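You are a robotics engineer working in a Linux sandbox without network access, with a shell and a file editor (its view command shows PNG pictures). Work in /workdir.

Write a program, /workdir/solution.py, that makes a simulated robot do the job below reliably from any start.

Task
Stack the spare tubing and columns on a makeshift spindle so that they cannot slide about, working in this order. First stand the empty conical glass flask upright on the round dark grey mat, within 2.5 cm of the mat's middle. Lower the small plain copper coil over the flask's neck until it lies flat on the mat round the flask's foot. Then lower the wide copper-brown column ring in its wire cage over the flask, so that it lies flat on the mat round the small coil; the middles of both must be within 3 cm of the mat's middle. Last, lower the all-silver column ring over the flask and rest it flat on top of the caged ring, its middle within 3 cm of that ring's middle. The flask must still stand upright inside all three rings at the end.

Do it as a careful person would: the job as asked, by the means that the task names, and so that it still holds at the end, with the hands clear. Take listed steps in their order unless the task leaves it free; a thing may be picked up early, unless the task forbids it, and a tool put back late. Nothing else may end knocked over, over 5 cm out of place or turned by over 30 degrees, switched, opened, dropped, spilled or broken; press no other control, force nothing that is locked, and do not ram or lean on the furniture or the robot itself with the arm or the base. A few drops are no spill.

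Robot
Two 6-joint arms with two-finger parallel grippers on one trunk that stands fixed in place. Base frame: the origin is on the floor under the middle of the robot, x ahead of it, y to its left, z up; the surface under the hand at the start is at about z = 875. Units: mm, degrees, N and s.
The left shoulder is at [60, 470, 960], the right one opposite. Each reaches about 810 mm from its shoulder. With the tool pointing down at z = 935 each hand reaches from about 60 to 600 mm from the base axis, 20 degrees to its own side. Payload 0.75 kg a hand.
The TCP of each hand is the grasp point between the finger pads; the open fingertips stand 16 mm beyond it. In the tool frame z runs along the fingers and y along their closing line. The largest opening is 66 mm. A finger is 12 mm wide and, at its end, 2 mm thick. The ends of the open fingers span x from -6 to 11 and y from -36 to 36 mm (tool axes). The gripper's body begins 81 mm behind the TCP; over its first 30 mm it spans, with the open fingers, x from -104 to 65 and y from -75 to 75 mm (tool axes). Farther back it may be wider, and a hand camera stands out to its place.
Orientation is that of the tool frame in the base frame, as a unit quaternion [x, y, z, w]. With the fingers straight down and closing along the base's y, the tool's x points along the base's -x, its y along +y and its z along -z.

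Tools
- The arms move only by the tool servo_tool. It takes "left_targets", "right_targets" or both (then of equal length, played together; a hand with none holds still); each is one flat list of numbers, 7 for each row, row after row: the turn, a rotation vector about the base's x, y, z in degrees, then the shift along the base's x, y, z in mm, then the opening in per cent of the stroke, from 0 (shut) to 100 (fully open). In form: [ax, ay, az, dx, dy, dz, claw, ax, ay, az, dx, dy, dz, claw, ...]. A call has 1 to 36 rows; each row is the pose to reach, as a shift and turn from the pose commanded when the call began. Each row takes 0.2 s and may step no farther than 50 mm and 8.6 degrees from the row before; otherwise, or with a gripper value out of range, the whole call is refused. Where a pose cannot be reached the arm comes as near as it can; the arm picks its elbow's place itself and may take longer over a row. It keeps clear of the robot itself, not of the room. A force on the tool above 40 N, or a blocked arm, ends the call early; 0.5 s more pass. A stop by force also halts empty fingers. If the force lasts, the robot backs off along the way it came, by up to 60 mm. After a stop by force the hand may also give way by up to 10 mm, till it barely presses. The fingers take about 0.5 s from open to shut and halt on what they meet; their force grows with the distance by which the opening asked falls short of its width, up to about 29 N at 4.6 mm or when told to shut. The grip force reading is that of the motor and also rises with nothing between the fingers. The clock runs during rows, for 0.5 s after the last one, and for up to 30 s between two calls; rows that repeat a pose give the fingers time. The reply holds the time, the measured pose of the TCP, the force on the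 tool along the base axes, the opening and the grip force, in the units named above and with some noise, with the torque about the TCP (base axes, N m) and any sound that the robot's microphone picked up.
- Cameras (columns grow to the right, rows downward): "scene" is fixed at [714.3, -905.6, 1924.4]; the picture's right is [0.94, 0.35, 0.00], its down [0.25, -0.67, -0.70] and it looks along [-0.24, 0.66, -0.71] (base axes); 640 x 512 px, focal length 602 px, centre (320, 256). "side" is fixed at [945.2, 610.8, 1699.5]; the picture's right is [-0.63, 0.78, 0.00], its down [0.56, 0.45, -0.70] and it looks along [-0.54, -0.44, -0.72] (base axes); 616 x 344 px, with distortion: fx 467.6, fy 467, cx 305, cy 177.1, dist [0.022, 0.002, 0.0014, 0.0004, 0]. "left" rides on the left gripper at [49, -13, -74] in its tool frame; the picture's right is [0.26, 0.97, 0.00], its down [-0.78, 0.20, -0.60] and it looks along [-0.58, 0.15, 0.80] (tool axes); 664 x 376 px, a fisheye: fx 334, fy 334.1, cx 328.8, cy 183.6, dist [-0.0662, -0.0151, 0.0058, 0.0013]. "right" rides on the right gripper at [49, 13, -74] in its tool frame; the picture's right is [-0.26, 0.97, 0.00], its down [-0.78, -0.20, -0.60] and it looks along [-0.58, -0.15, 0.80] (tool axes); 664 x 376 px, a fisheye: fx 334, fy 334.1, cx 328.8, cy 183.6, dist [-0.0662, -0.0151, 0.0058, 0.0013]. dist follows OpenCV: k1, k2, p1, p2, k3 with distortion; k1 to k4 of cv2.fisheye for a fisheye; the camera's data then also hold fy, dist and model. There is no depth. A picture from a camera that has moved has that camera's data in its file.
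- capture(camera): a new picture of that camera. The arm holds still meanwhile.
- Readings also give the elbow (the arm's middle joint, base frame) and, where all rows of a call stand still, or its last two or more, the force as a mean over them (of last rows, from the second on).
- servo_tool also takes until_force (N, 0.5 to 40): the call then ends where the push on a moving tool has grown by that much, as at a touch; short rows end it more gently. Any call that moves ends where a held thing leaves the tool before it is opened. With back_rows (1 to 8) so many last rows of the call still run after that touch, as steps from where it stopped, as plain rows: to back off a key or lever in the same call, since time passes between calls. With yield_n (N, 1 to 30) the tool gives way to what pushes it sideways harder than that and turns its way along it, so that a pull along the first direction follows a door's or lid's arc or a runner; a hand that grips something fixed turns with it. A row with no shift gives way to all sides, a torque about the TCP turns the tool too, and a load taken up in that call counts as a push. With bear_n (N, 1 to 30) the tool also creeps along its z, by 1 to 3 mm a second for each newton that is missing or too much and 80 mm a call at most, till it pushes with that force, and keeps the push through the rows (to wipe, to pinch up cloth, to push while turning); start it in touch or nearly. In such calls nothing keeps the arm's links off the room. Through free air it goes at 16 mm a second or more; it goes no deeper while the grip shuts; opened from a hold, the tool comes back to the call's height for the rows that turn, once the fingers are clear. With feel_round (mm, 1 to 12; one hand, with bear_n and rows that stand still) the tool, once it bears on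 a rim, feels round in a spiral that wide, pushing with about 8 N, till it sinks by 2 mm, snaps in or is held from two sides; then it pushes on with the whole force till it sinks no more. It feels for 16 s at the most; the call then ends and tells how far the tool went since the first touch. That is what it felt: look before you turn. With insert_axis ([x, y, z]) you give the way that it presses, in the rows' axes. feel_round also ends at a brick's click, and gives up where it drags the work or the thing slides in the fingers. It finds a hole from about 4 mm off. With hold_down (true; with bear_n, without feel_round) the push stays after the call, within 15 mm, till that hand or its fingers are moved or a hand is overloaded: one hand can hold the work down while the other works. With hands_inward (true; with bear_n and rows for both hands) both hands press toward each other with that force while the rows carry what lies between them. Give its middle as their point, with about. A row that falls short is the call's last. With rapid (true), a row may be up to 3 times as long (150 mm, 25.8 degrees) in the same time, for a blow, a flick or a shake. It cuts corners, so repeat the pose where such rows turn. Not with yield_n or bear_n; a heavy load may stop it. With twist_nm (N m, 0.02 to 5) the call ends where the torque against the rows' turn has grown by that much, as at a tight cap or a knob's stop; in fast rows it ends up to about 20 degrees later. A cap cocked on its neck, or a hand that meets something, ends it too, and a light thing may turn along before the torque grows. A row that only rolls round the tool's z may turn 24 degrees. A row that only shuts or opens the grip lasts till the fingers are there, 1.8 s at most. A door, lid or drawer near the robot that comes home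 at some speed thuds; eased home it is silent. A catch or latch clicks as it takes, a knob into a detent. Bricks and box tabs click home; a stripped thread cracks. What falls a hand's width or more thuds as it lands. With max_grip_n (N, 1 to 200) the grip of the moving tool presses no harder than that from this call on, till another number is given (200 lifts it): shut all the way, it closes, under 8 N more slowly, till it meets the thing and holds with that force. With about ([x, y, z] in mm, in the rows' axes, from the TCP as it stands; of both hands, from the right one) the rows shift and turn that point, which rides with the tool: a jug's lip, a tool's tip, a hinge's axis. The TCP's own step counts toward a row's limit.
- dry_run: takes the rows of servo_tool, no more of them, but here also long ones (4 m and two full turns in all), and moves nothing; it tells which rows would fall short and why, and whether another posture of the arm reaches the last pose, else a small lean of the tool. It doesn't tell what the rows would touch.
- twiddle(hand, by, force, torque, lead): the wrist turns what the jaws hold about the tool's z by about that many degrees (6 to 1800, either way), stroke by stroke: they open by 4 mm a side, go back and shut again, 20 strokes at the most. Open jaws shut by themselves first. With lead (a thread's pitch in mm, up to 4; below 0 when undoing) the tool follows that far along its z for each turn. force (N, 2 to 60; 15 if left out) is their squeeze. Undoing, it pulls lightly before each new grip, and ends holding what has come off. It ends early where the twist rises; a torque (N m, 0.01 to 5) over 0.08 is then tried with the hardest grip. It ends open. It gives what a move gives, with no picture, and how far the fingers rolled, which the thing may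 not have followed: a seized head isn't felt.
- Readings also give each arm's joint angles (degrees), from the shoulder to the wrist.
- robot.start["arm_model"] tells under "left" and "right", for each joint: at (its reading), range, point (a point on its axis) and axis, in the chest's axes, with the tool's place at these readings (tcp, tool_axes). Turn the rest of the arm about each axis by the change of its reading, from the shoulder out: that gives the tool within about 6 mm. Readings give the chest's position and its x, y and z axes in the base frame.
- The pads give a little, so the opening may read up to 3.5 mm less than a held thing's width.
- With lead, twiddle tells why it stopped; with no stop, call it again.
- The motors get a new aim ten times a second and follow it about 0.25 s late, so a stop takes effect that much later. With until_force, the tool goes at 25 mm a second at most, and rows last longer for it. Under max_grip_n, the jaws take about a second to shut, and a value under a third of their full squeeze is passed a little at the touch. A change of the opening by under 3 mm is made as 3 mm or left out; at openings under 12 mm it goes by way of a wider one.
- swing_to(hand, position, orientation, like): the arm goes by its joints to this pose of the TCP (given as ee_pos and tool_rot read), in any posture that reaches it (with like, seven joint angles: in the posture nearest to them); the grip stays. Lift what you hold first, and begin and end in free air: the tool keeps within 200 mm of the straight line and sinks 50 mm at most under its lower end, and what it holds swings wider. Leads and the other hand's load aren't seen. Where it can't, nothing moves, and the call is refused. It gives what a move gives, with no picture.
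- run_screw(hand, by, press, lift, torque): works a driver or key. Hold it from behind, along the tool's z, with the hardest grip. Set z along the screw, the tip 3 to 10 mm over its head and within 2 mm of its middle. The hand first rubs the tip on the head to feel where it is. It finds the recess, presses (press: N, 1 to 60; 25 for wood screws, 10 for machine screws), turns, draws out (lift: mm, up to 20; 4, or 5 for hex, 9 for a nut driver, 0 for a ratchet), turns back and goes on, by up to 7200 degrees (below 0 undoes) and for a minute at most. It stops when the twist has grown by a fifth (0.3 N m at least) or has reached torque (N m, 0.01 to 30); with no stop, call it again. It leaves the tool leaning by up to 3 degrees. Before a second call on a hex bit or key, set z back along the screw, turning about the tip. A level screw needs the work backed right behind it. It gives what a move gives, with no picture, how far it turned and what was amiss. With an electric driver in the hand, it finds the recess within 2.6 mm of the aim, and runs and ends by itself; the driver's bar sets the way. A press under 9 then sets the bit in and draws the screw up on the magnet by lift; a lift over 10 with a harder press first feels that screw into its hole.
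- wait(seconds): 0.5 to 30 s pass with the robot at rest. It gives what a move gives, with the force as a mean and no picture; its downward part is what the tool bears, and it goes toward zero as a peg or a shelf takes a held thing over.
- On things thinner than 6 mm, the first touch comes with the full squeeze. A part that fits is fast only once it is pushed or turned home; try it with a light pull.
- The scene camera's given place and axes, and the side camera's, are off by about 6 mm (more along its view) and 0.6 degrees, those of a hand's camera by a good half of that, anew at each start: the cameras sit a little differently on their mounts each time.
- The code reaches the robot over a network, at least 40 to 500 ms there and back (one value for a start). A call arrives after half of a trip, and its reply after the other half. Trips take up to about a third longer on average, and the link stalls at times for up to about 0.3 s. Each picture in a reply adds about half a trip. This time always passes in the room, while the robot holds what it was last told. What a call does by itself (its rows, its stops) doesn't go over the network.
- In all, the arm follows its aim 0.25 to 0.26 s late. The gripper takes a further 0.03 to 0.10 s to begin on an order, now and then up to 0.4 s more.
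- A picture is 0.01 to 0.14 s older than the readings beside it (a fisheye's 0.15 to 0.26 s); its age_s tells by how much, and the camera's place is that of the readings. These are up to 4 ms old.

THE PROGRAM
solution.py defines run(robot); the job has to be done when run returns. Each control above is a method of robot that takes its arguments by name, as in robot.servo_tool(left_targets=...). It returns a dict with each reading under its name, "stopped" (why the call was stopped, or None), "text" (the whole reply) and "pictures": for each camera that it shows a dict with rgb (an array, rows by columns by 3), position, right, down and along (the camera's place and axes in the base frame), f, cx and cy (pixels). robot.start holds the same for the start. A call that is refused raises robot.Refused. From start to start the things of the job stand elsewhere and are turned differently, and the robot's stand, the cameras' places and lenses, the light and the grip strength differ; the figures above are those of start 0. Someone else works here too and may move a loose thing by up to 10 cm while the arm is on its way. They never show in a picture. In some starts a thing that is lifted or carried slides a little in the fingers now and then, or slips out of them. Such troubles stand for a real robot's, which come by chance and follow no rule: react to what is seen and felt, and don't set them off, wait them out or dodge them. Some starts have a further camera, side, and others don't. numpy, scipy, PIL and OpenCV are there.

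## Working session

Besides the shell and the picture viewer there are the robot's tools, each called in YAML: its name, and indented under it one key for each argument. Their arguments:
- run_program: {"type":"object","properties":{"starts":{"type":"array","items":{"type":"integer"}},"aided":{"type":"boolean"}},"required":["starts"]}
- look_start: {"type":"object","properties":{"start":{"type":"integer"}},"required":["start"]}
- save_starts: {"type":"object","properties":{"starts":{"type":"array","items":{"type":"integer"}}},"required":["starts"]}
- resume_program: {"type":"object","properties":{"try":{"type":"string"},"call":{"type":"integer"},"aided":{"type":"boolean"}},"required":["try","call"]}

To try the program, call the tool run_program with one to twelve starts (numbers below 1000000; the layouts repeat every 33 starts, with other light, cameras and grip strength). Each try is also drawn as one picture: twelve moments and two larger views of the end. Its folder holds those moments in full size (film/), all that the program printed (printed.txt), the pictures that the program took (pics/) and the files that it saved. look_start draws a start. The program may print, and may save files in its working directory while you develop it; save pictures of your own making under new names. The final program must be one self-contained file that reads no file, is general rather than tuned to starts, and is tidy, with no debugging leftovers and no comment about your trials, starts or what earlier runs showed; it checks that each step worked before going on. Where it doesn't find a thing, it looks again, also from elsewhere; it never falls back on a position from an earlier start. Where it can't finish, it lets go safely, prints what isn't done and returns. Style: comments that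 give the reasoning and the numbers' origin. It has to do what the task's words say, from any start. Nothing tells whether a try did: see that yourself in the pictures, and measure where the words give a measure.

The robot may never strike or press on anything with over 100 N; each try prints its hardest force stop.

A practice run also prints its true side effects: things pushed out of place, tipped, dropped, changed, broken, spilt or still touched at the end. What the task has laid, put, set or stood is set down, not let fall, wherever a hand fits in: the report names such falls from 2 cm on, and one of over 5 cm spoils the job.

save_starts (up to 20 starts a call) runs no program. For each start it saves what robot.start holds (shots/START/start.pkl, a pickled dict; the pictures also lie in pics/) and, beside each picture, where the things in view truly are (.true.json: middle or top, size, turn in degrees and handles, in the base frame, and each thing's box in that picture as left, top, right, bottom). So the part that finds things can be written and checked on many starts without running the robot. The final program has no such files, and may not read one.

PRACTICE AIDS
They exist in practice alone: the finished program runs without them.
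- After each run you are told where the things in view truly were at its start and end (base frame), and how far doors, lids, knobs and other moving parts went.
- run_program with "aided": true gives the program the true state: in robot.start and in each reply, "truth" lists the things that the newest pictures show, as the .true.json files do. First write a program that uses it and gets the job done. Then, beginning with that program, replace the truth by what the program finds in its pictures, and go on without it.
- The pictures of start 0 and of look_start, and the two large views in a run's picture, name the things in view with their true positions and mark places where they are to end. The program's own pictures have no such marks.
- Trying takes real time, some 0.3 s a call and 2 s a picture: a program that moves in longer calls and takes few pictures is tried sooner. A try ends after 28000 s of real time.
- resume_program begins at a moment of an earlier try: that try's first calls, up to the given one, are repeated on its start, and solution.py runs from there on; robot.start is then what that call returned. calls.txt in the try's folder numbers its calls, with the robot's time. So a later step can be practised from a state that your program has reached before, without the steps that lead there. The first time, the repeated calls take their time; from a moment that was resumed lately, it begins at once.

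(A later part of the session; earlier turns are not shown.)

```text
truly, at the end (base frame, mm): conical flask middle [331.0, -6.0, 931.0], turned -10.0 degrees; mouse mat middle [328.0, -8.0, 876.0], turned 1.0 degrees; tubing coil middle [329.0, -3.0, 886.0], turned 138.0 degrees; capillary column middle [327.0, -3.0, 895.0], turned -75.0 degrees; packed column middle [324.0, 1.0, 929.0], turned -96.0 degrees; crimping ram middle [630.0, -360.0, 1028.0], slid to -0.0 (shut 0.0, open 45.0); centrifuge tube middle [594.0, 362.0, 938.0], turned -90.0 degrees; crimping press lever middle [633.0, -405.0, 1242.0], turned to -0.0 degrees (shut 0.0, open 65.0); vortex mixer speed dial middle [595.0, 558.0, 911.0], turned to 0.0 degrees (shut 0.0, open 240.0); sample reader scan key middle [593.0, -618.0, 898.0], slid to -0.0 (shut 0.0, open 2.0); marker pen middle [555.0, 660.0, 884.0], turned -86.0 degrees; bench cloth middle [377.0, -782.0, 876.0], its own corners [[266.0, -668.0, 876.0], [261.0, -885.0, 877.0], [481.0, -892.0, 876.0], [486.0, -674.0, 877.0]], 100% lying open; centrifuge tube middle [646.0, 362.0, 938.0], turned -90.0 degrees; centrifuge tube middle [594.0, 258.0, 938.0], turned -90.0 degrees; sample prep upper drawer middle [440.0, 510.0, 734.0], slid to 0.0 (shut 0.0, open 360.0); tube rack middle [620.0, 310.0, 905.0], turned -90.0 degrees
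truly, parts that move: crimping ram slides from 0 (shut) to 45 (open) mm: -0 at the start, -0 to -0 on the way, -0 at the end; sample reader scan key slides from 0 (shut) to 2 (open) mm: -0 at the start, -0 to -0 on the way, -0 at the end; crimping press lever turns from 0 (shut) to 65 (open) degrees: -0 at the start, -0 to -0 on the way, -0 at the end; vial upper drawer slides from 0 (shut) to 360 (open) mm: 0 at the start, 0 to 0 on the way, 0 at the end; vortex mixer speed dial turns from 0 (shut) to 240 (open) degrees: 0 at the start, 0 to 0 on the way, 0 at the end; sample prep upper drawer slides from 0 (shut) to 360 (open) mm: 0 at the start, 0 to 0 on the way, 0 at the end; vortex mixer cup slides from 0 (shut) to 3 (open) mm: -0 at the start, -0 to -0 on the way, -0 at the end; block heater power switch turns from 0 (shut) to 20 (open) degrees: -0 at the start, -0 to -0 on the way, -0 at the end
The stack stands.

start 229: the program ran to its end; ended at 280 s after 167 calls; force stops 0; side effects: none; picture: runs/035_start229/film.png
truly, at the start (base frame, mm): conical flask middle [513.0, 117.0, 928.0], turned 82.0 degrees; mouse mat middle [379.0, -118.0, 876.0], turned -104.0 degrees; tubing coil middle [372.0, 84.0, 883.0], turned -73.0 degrees; capillary column middle [389.0, 405.0, 892.0], turned 173.0 degrees; packed column middle [332.0, -418.0, 892.0], turned -77.0 degrees; centrifuge tube middle [594.0, 158.0, 938.0], turned -90.0 degrees; centrifuge tube middle [594.0, 262.0, 938.0], turned -90.0 degrees; crimp cap middle [580.0, -180.0, 958.0], turned -90.0 degrees; autosampler vial middle [568.0, 35.0, 896.0], turned -90.0 degrees; autosampler vial middle [568.0, -75.0, 896.0], turned -90.0 degrees; crimp cap middle [580.0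, -220.0, 958.0], turned -90.0 degrees; autosampler vial middle [568.0, -9.0, 896.0], turned -90.0 degrees; headspace vial middle [580.0, -180.0, 918.0], turned -90.0 degrees; tube rack middle [620.0, 210.0, 905.0], turned -90.0 degrees; centrifuge tube middle [646.0, 158.0, 938.0], turned -90.0 degrees; headspace vial middle [580.0, -220.0, 918.0], turned -90.0 degrees
truly, at the end (base frame, mm): conical flask middle [380.0, -120.0, 931.0], turned 52.0 degrees; mouse mat middle [381.0, -120.0, 876.0], turned -104.0 degrees; tubing coil middle [375.0, -122.0, 886.0], turned -71.0 degrees; capillary column middle [376.0, -123.0, 895.0], turned 111.0 degrees; packed column middle [376.0, -122.0, 929.0], turned 50.0 degrees; crimping ram middle [630.0, -460.0, 1028.0], slid to -0.0 (shut 0.0, open 45.0); crimping press lever middle [633.0, -505.0, 1242.0], turned to -0.0 degrees (shut 0.0, open 65.0); marker pen middle [555.0, 560.0, 884.0], turned -86.0 degrees; vortex mixer speed dial middle [595.0, 458.0, 911.0], turned to 0.0 degrees (shut 0.0, open 240.0); block heater power switch middle [574.0, 620.0, 919.0], turned to -0.0 degrees (shut 0.0, open 20.0); crimp cap middle [580.0, -260.0, 958.0], turned -90.0 degrees; block heater heat dial middle [564.0, 668.0, 917.0], turned to 0.0 degrees (shut 0.0, open 270.0); headspace vial middle [580.0, -260.0, 918.0], turned -90.0 degrees; centrifuge tube middle [594.0, 262.0, 938.0], turned -90.0 degrees; crimp cap middle [580.0, -220.0, 958.0], turned -90.0 degrees; sample prep upper drawer middle [440.0, 410.0, 734.0], slid to 0.0 (shut 0.0, open 360.0)
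truly, parts that move: crimping ram slides from 0 (shut) to 45 (open) mm: -0 at the start, -0 to -0 on the way, -0 at the end; crimping press lever turns from 0 (shut) to 65 (open) degrees: -0 at the start, -0 to -0 on the way, -0 at the end; vortex mixer speed dial turns from 0 (shut) to 240 (open) degrees: 0 at the start, 0 to 0 on the way, 0 at the end; block heater power switch turns from 0 (shut) to 20 (open) degrees: -0 at the start, -0 to -0 on the way, -0 at the end; block heater heat dial turns from 0 (shut) to 270 (open) degrees: 0 at the start, 0 to 0 on the way, 0 at the end; sample prep upper drawer slides from 0 (shut) to 360 (open) mm: 0 at the start, 0 to 0 on the way, 0 at the end; vial upper drawer slides from 0 (shut) to 360 (open) mm: 0 at the start, 0 to 0 on the way, 0 at the end; vortex mixer cup slides from 0 (shut) to 3 (open) mm: -0 at the start, -0 to -0 on the way, -0 at the end
Setback: the left arm was stopped: stopped in row 6 (left hand): the held thing left the tool; the commanded pose is now the measured one
The stack stands.

start 230: the program ran to its end; ended at 224 s after 126 calls; force stops 0; side effects: none; picture: runs/035_start230/film.png
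truly, at the start (base frame, mm): conical flask middle [505.0, 221.0, 928.0], turned 150.0 degrees; mouse mat middle [406.0, -14.0, 876.0], turned 3.0 degrees; tubing coil middle [345.0, 180.0, 883.0], turned -34.0 degrees; capillary column middle [438.0, 432.0, 892.0], turned 25.0 degrees; packed column middle [407.0, -348.0, 892.0], turned -143.0 degrees; centrifuge tube middle [594.0, 362.0, 938.0], turned -90.0 degrees; centrifuge tube middle [594.0, 258.0, 938.0], turned -90.0 degrees; crimp cap middle [580.0, -80.0, 958.0], turned -90.0 degrees; centrifuge tube middle [646.0, 362.0, 938.0], turned -90.0 degrees; crimp cap middle [580.0, -120.0, 958.0], turned -90.0 degrees; tube rack middle [620.0, 310.0, 905.0], turned -90.0 degrees; autosampler vial middle [568.0, 25.0, 896.0], turned -90.0 degrees; headspace vial middle [580.0, -80.0, 918.0], turned -90.0 degrees; centrifuge tube middle [646.0, 258.0, 938.0], turned -90.0 degrees; crimp cap middle [580.0, -160.0, 958.0], turned -90.0 degrees; headspace vial middle [580.0, -120.0, 918.0], turned -90.0 degrees
truly, at the end (base frame, mm): conical flask middle [407.0, -13.0, 931.0], turned 93.0 degrees; mouse mat middle [406.0, -14.0, 876.0], turned 3.0 degrees; tubing coil middle [404.0, -11.0, 886.0], turned -76.0 degrees; capillary column middle [403.0, -10.0, 895.0], turned -84.0 degrees; packed column middle [403.0, -11.0, 929.0], turned -64.0 degrees; crimping ram middle [630.0, -360.0, 1028.0], slid to -0.0 (shut 0.0, open 45.0); centrifuge tube middle [594.0, 362.0, 938.0], turned -90.0 degrees; crimping press lever middle [633.0, -405.0, 1242.0], turned to -0.0 degrees (shut 0.0, open 65.0); vortex mixer speed dial middle [595.0, 558.0, 911.0], turned to 0.0 degrees (shut 0.0, open 240.0); sample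 reader scan key middle [593.0, -618.0, 898.0], slid to -0.0 (shut 0.0, open 2.0); marker pen middle [555.0, 660.0, 884.0], turned -86.0 degrees; centrifuge tube middle [646.0, 362.0, 938.0], turned -90.0 degrees; centrifuge tube middle [594.0, 258.0, 938.0], turned -90.0 degrees; bench cloth middle [377.0, -782.0, 876.0], its own corners [[266.0, -668.0, 876.0], [261.0, -885.0, 877.0], [481.0, -892.0, 876.0], [486.0, -674.0, 877.0]], 100% lying open; tube rack middle [620.0, 310.0, 905.0], turned -90.0 degrees; vortex mixer cup middle [700.0, 530.0, 973.0], slid to -0.0 (shut 0.0, open 3.0)
truly, parts that move: crimping ram slides from 0 (shut) to 45 (open) mm: -0 at the start, -0 to -0 on the way, -0 at the end; crimping press lever turns from 0 (shut) to 65 (open) degrees: -0 at the start, -0 to -0 on the way, -0 at the end; vortex mixer speed dial turns from 0 (shut) to 240 (open) degrees: 0 at the start, 0 to 0 on the way, 0 at the end; sample reader scan key slides from 0 (shut) to 2 (open) mm: -0 at the start, -0 to -0 on the way, -0 at the end; vortex mixer cup slides from 0 (shut) to 3 (open) mm: -0 at the start, -0 to -0 on the way, -0 at the end; sample prep upper drawer slides from 0 (shut) to 360 (open) mm: 0 at the start, 0 to 0 on the way, 0 at the end; sample prep lower drawer slides from 0 (shut) to 360 (open) mm: 0 at the start, 0 to 0 on the way, 0 at the end; vial upper drawer slides from 0 (shut) to 360 (open) mm: 0 at the start, 0 to 0 on the way, 0 at the end
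The stack stands.

start 231: the program ran to its end; ended at 212 s after 126 calls; force stops 0; side effects: none; picture: runs/035_start231/film.png
truly, at the start (base frame, mm): conical flask middle [512.0, 204.0, 928.0], turned -55.0 degrees; mouse mat middle [442.0, -16.0, 876.0], turned 180.0 degrees; tubing coil middle [324.0, 204.0, 883.0], turned 119.0 degrees; capillary column middle [409.0, 518.0, 892.0], turned 163.0 degrees; packed column middle [437.0, -353.0, 892.0], turned -100.0 degrees; crimp cap middle [580.0, -80.0, 958.0], turned -90.0 degrees; crimp cap middle [580.0, -120.0, 958.0], turned -90.0 degrees; autosampler vial middle [568.0, 25.0, 896.0], turned -90.0 degrees; headspace vial middle [580.0, -80.0, 918.0], turned -90.0 degrees; crimp cap middle [580.0, -160.0, 958.0], turned -90.0 degrees; headspace vial middle [580.0, -120.0, 918.0], turned -90.0 degrees; autosampler vial middle [568.0, 91.0, 896.0], turned -90.0 degrees; headspace vial middle [580.0, -160.0, 918.0], turned -90.0 degrees; centrifuge tube middle [594.0, 258.0, 938.0], turned -90.0 degrees; autosampler vial middle [568.0, 135.0, 896.0], turned -90.0 degrees; vial rack middle [590.0, 80.0, 885.0], turned -90.0 degrees
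truly, at the end (base frame, mm): conical flask middle [444.0, -27.0, 931.0], turned -91.0 degrees; mouse mat middle [442.0, -16.0, 876.0], turned 180.0 degrees; tubing coil middle [435.0, -18.0, 886.0], turned 51.0 degrees; capillary column middle [434.0, -22.0, 895.0], turned 40.0 degrees; packed column middle [435.0, -19.0, 929.0], turned -18.0 degrees; crimping ram middle [630.0, -360.0, 1028.0], slid to -0.0 (shut 0.0, open 45.0); crimping press lever middle [633.0, -405.0, 1242.0], turned to -0.0 degrees (shut 0.0, open 65.0); centrifuge tube middle [594.0, 362.0, 938.0], turned -90.0 degrees; vortex mixer speed dial middle [595.0, 558.0, 911.0], turned to 0.0 degrees (shut 0.0, open 240.0); sample reader scan key middle [593.0, -618.0, 898.0], slid to -0.0 (shut 0.0, open 2.0); marker pen middle [555.0, 660.0, 884.0], turned -86.0 degrees; centrifuge tube middle [646.0, 362.0, 938.0], turned -90.0 degrees; centrifuge tube middle [594.0, 258.0, 938.0], turned -90.0 degrees; bench cloth middle [377.0, -782.0, 876.0], its own corners [[266.0, -668.0, 876.0], [261.0, -885.0, 877.0], [481.0, -892.0, 876.0], [486.0, -674.0, 877.0]], 100% lying open; tube rack middle [620.0, 310.0, 905.0], turned -90.0 degrees; vortex mixer cup middle [700.0, 530.0, 973.0], slid to -0.0 (shut 0.0, open 3.0)
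truly, parts that move: crimping ram slides from 0 (shut) to 45 (open) mm: -0 at the start, -0 to -0 on the way, -0 at the end; crimping press lever turns from 0 (shut) to 65 (open) degrees: -0 at the start, -0 to -0 on the way, -0 at the end; sample reader scan key slides from 0 (shut) to 2 (open) mm: -0 at the start, -0 to -0 on the way, -0 at the end; vortex mixer speed dial turns from 0 (shut) to 240 (open) degrees: 0 at the start, 0 to 0 on the way, 0 at the end; sample prep upper drawer slides from 0 (shut) to 360 (open) mm: 0 at the start, 0 to 0 on the way, 0 at the end; vortex mixer cup slides from 0 (shut) to 3 (open) mm: -0 at the start, -0 to -0 on the way, -0 at the end; block heater power switch turns from 0 (shut) to 20 (open) degrees: -0 at the start, -0 to -0 on the way, -0 at the end; block heater heat dial turns from 0 (shut) to 270 (open) degrees: 0 at the start, 0 to 0 on the way, 0 at the end
The stack stands.

start 232: the program ran to its end; ended at 185 s after 125 calls; force stops 0; side effects: none; picture: runs/035_start232/film.png
truly, at the start (base frame, mm): conical flask middle [473.0, 232.0, 928.0], turned 56.0 degrees; mouse mat middle [390.0, 0.0, 876.0], turned -90.0 degrees; tubing coil middle [330.0, 180.0, 883.0], turned 74.0 degrees; capillary column middle [447.0, 455.0, 892.0], turned -90.0 degrees; packed column middle [399.0, -282.0, 892.0], turned -58.0 degrees; crimp cap middle [580.0, -80.0, 958.0], turned -90.0 degrees; autosampler vial middle [568.0, 25.0, 896.0], turned -90.0 degrees; crimp cap middle [580.0, -120.0, 958.0], turned -90.0 degrees; headspace vial middle [580.0, -80.0, 918.0], turned -90.0 degrees; autosampler vial middle [568.0, 91.0, 896.0], turned -90.0 degrees; headspace vial middle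 [580.0, -120.0, 918.0], turned -90.0 degrees; crimp cap middle [580.0, -160.0, 958.0], turned -90.0 degrees; autosampler vial middle [568.0, 135.0, 896.0], turned -90.0 degrees; vial rack middle [590.0, 80.0, 885.0], turned -90.0 degrees; headspace vial middle [580.0, -160.0, 918.0], turned -90.0 degrees; autosampler vial middle [612.0, 25.0, 896.0], turned -90.0 degrees
truly, at the end (base frame, mm): conical flask middle [392.0, 2.0, 931.0], turned 1.0 degrees; mouse mat middle [390.0, 0.0, 876.0], turned -90.0 degrees; tubing coil middle [390.0, 6.0, 886.0], turned 55.0 degrees; capillary column middle [389.0, 6.0, 895.0], turned 169.0 degrees; packed column middle [390.0, 7.0, 929.0], turned 13.0 degrees; crimping ram middle [630.0, -360.0, 1028.0], slid to -0.0 (shut 0.0, open 45.0); centrifuge tube middle [594.0, 362.0, 938.0], turned -90.0 degrees; crimping press lever middle [633.0, -405.0, 1242.0], turned to -0.0 degrees (shut 0.0, open 65.0); vortex mixer speed dial middle [595.0, 558.0, 911.0], turned to 0.0 degrees (shut 0.0, open 240.0); sample reader scan key middle [593.0, -618.0, 898.0], slid to -0.0 (shut 0.0, open 2.0); marker pen middle [555.0, 660.0, 884.0], turned -86.0 degrees; centrifuge tube middle [646.0, 362.0, 938.0], turned -90.0 degrees; centrifuge tube middle [594.0, 258.0, 938.0], turned -90.0 degrees; bench cloth middle [377.0, -782.0, 876.0], its own corners [[266.0, -668.0, 876.0], [261.0, -885.0, 877.0], [481.0, -892.0, 876.0], [486.0, -674.0, 877.0]], 100% lying open; sample prep upper drawer middle [440.0, 510.0, 734.0], slid to 0.0 (shut 0.0, open 360.0); tube rack middle [620.0, 310.0, 905.0], turned -90.0 degrees
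truly, parts that move: crimping ram slides from 0 (shut) to 45 (open) mm: -0 at the start, -0 to -0 on the way, -0 at the end; crimping press lever turns from 0 (shut) to 65 (open) degrees: -0 at the start, -0 to -0 on the way, -0 at the end; sample reader scan key slides from 0 (shut) to 2 (open) mm: -0 at the start, -0 to -0 on the way, -0 at the end; vortex mixer speed dial turns from 0 (shut) to 240 (open) degrees: 0 at the start, 0 to 0 on the way, 0 at the end; sample prep upper drawer slides from 0 (shut) to 360 (open) mm: 0 at the start, 0 to 0 on the way, 0 at the end; vortex mixer cup slides from 0 (shut) to 3 (open) mm: -0 at the start, -0 to -0 on the way, -0 at the end; block heater power switch turns from 0 (shut) to 20 (open) degrees: -0 at the start, -0 to -0 on the way, -0 at the end; sample prep lower drawer slides from 0 (shut) to 360 (open) mm: 0 at the start, 0 to 0 on the way, 0 at the end
The stack stands.

start 233: the program ran to its end; ended at 212 s after 130 calls; force stops 0; side effects: none; picture: runs/035_start233/film.png
truly, at the start (base frame, mm): conical flask middle [514.0, 233.0, 928.0], turned 11.0 degrees; mouse mat middle [377.0, -18.0, 876.0], turned -173.0 degrees; tubing coil middle [317.0, 204.0, 883.0], turned -77.0 degrees; capillary column middle [361.0, 485.0, 892.0], turned 5.0 degrees; packed column middle [363.0, -304.0, 892.0], turned 121.0 degrees; crimp cap middle [580.0, -80.0, 958.0], turned -90.0 degrees; autosampler vial middle [568.0, 25.0, 896.0], turned -90.0 degrees; crimp cap middle [580.0, -120.0, 958.0], turned -90.0 degrees; headspace vial middle [580.0, -80.0, 918.0], turned -90.0 degrees; autosampler vial middle [568.0, 91.0, 896.0], turned -90.0 degrees; headspace vial middle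 [580.0, -120.0, 918.0], turned -90.0 degrees; crimp cap middle [580.0, -160.0, 958.0], turned -90.0 degrees; autosampler vial middle [568.0, 135.0, 896.0], turned -90.0 degrees; vial rack middle [590.0, 80.0, 885.0], turned -90.0 degrees; headspace vial middle [580.0, -160.0, 918.0], turned -90.0 degrees; autosampler vial middle [612.0, 25.0, 896.0], turned -90.0 degrees
truly, at the end (base frame, mm): conical flask middle [379.0, -13.0, 931.0], turned -43.0 degrees; mouse mat middle [378.0, -18.0, 876.0], turned -173.0 degrees; tubing coil middle [376.0, -6.0, 886.0], turned -123.0 degrees; capillary column middle [375.0, -7.0, 895.0], turned -128.0 degrees; packed column middle [375.0, -5.0, 929.0], turned -161.0 degrees; crimping ram middle [630.0, -360.0, 1028.0], slid to -0.0 (shut 0.0, open 45.0); centrifuge tube middle [594.0, 362.0, 938.0], turned -90.0 degrees; crimping press lever middle [633.0, -405.0, 1242.0], turned to -0.0 degrees (shut 0.0, open 65.0); vortex mixer speed dial middle [595.0, 558.0, 911.0], turned to 0.0 degrees (shut 0.0, open 240.0); sample reader scan key middle [593.0, -618.0, 898.0], slid to -0.0 (shut 0.0, open 2.0); marker pen middle [555.0, 660.0, 884.0], turned -86.0 degrees; centrifuge tube middle [646.0, 362.0, 938.0], turned -90.0 degrees; centrifuge tube middle [594.0, 258.0, 938.0], turned -90.0 degrees; bench cloth middle [377.0, -782.0, 876.0], its own corners [[266.0, -668.0, 876.0], [261.0, -885.0, 877.0], [481.0, -892.0, 876.0], [486.0, -674.0, 877.0]], 100% lying open; tube rack middle [620.0, 310.0, 905.0], turned -90.0 degrees; block heater power switch middle [574.0, 720.0, 919.0], turned to -0.0 degrees (shut 0.0, open 20.0)
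truly, parts that move: crimping ram slides from 0 (shut) to 45 (open) mm: -0 at the start, -0 to -0 on the way, -0 at the end; crimping press lever turns from 0 (shut) to 65 (open) degrees: -0 at the start, -0 to -0 on the way, -0 at the end; sample reader scan key slides from 0 (shut) to 2 (open) mm: -0 at the start, -0 to -0 on the way, -0 at the end; vortex mixer speed dial turns from 0 (shut) to 240 (open) degrees: 0 at the start, 0 to 0 on the way, 0 at the end; sample prep upper drawer slides from 0 (shut) to 360 (open) mm: 0 at the start, 0 to 0 on the way, 0 at the end; block heater power switch turns from 0 (shut) to 20 (open) degrees: -0 at the start, -0 to -0 on the way, -0 at the end; sample prep lower drawer slides from 0 (shut) to 360 (open) mm: 0 at the start, 0 to 0 on the way, 0 at the end; vial upper drawer slides from 0 (shut) to 360 (open) mm: 0 at the start, 0 to 0 on the way, 0 at the end
The stack stands.
```

View /workdir/runs/035_start224/film.png

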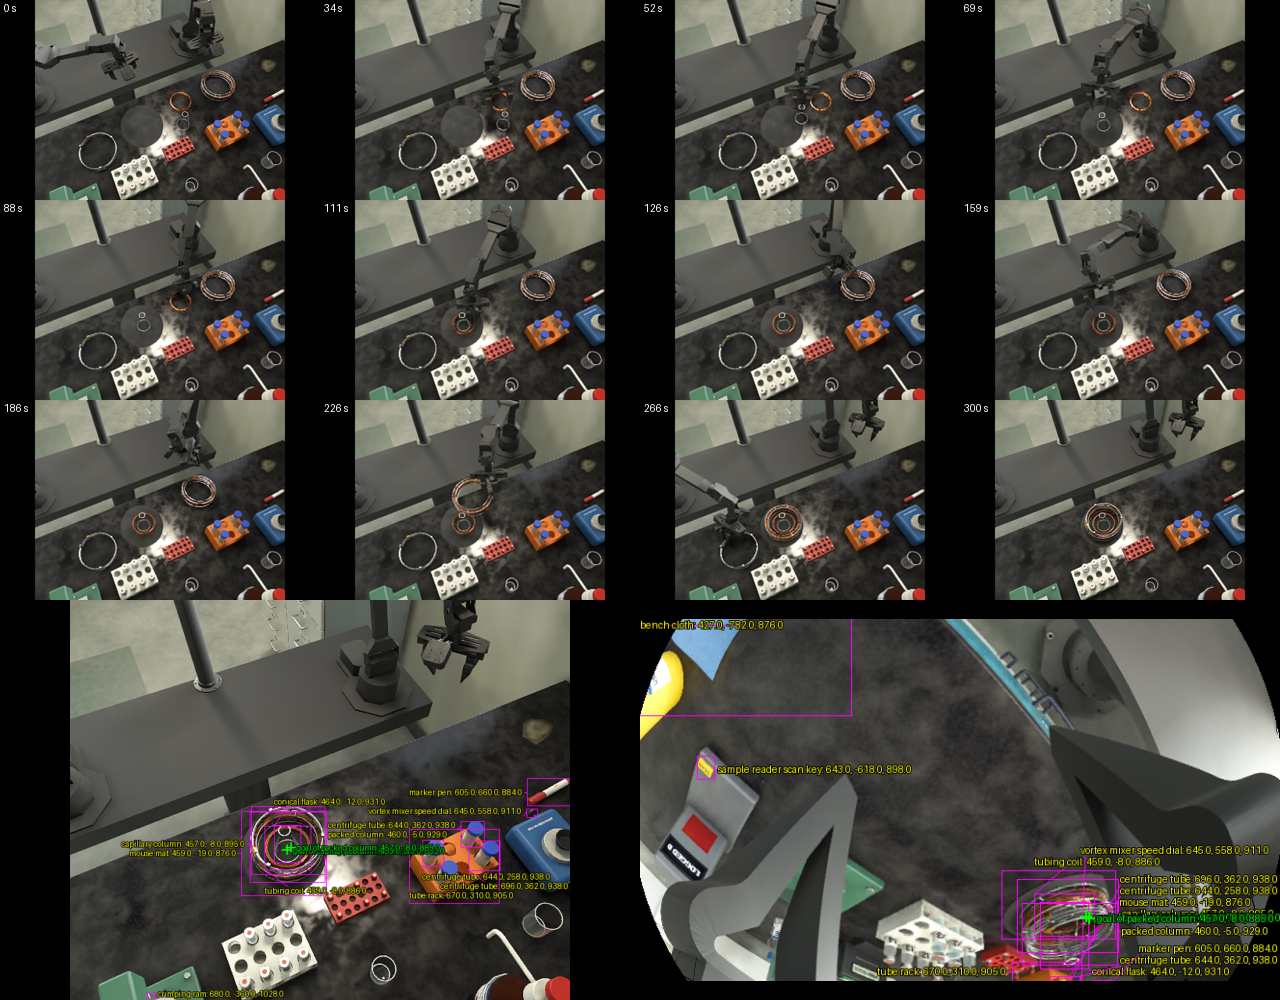

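```bash
cd /workdir; for s in 224 225 229; do echo == $s; grep -n -i -B2 -A2 "left the tool" runs/035_start$s/calls.txt | cut -c1-220; done; ls runs/035_start224; head -5 runs/035_start224/calls.txt | cut -c1-200
```

```text
== 224
== 225
== 229
calls.txt
film
film.png
pics
printed.txt
solution.py
1 3.5 s servo_tool
2 6.5 s servo_tool
3 6.8 s capture
4 7.3 s capture
5 33.7 s servo_tool
```

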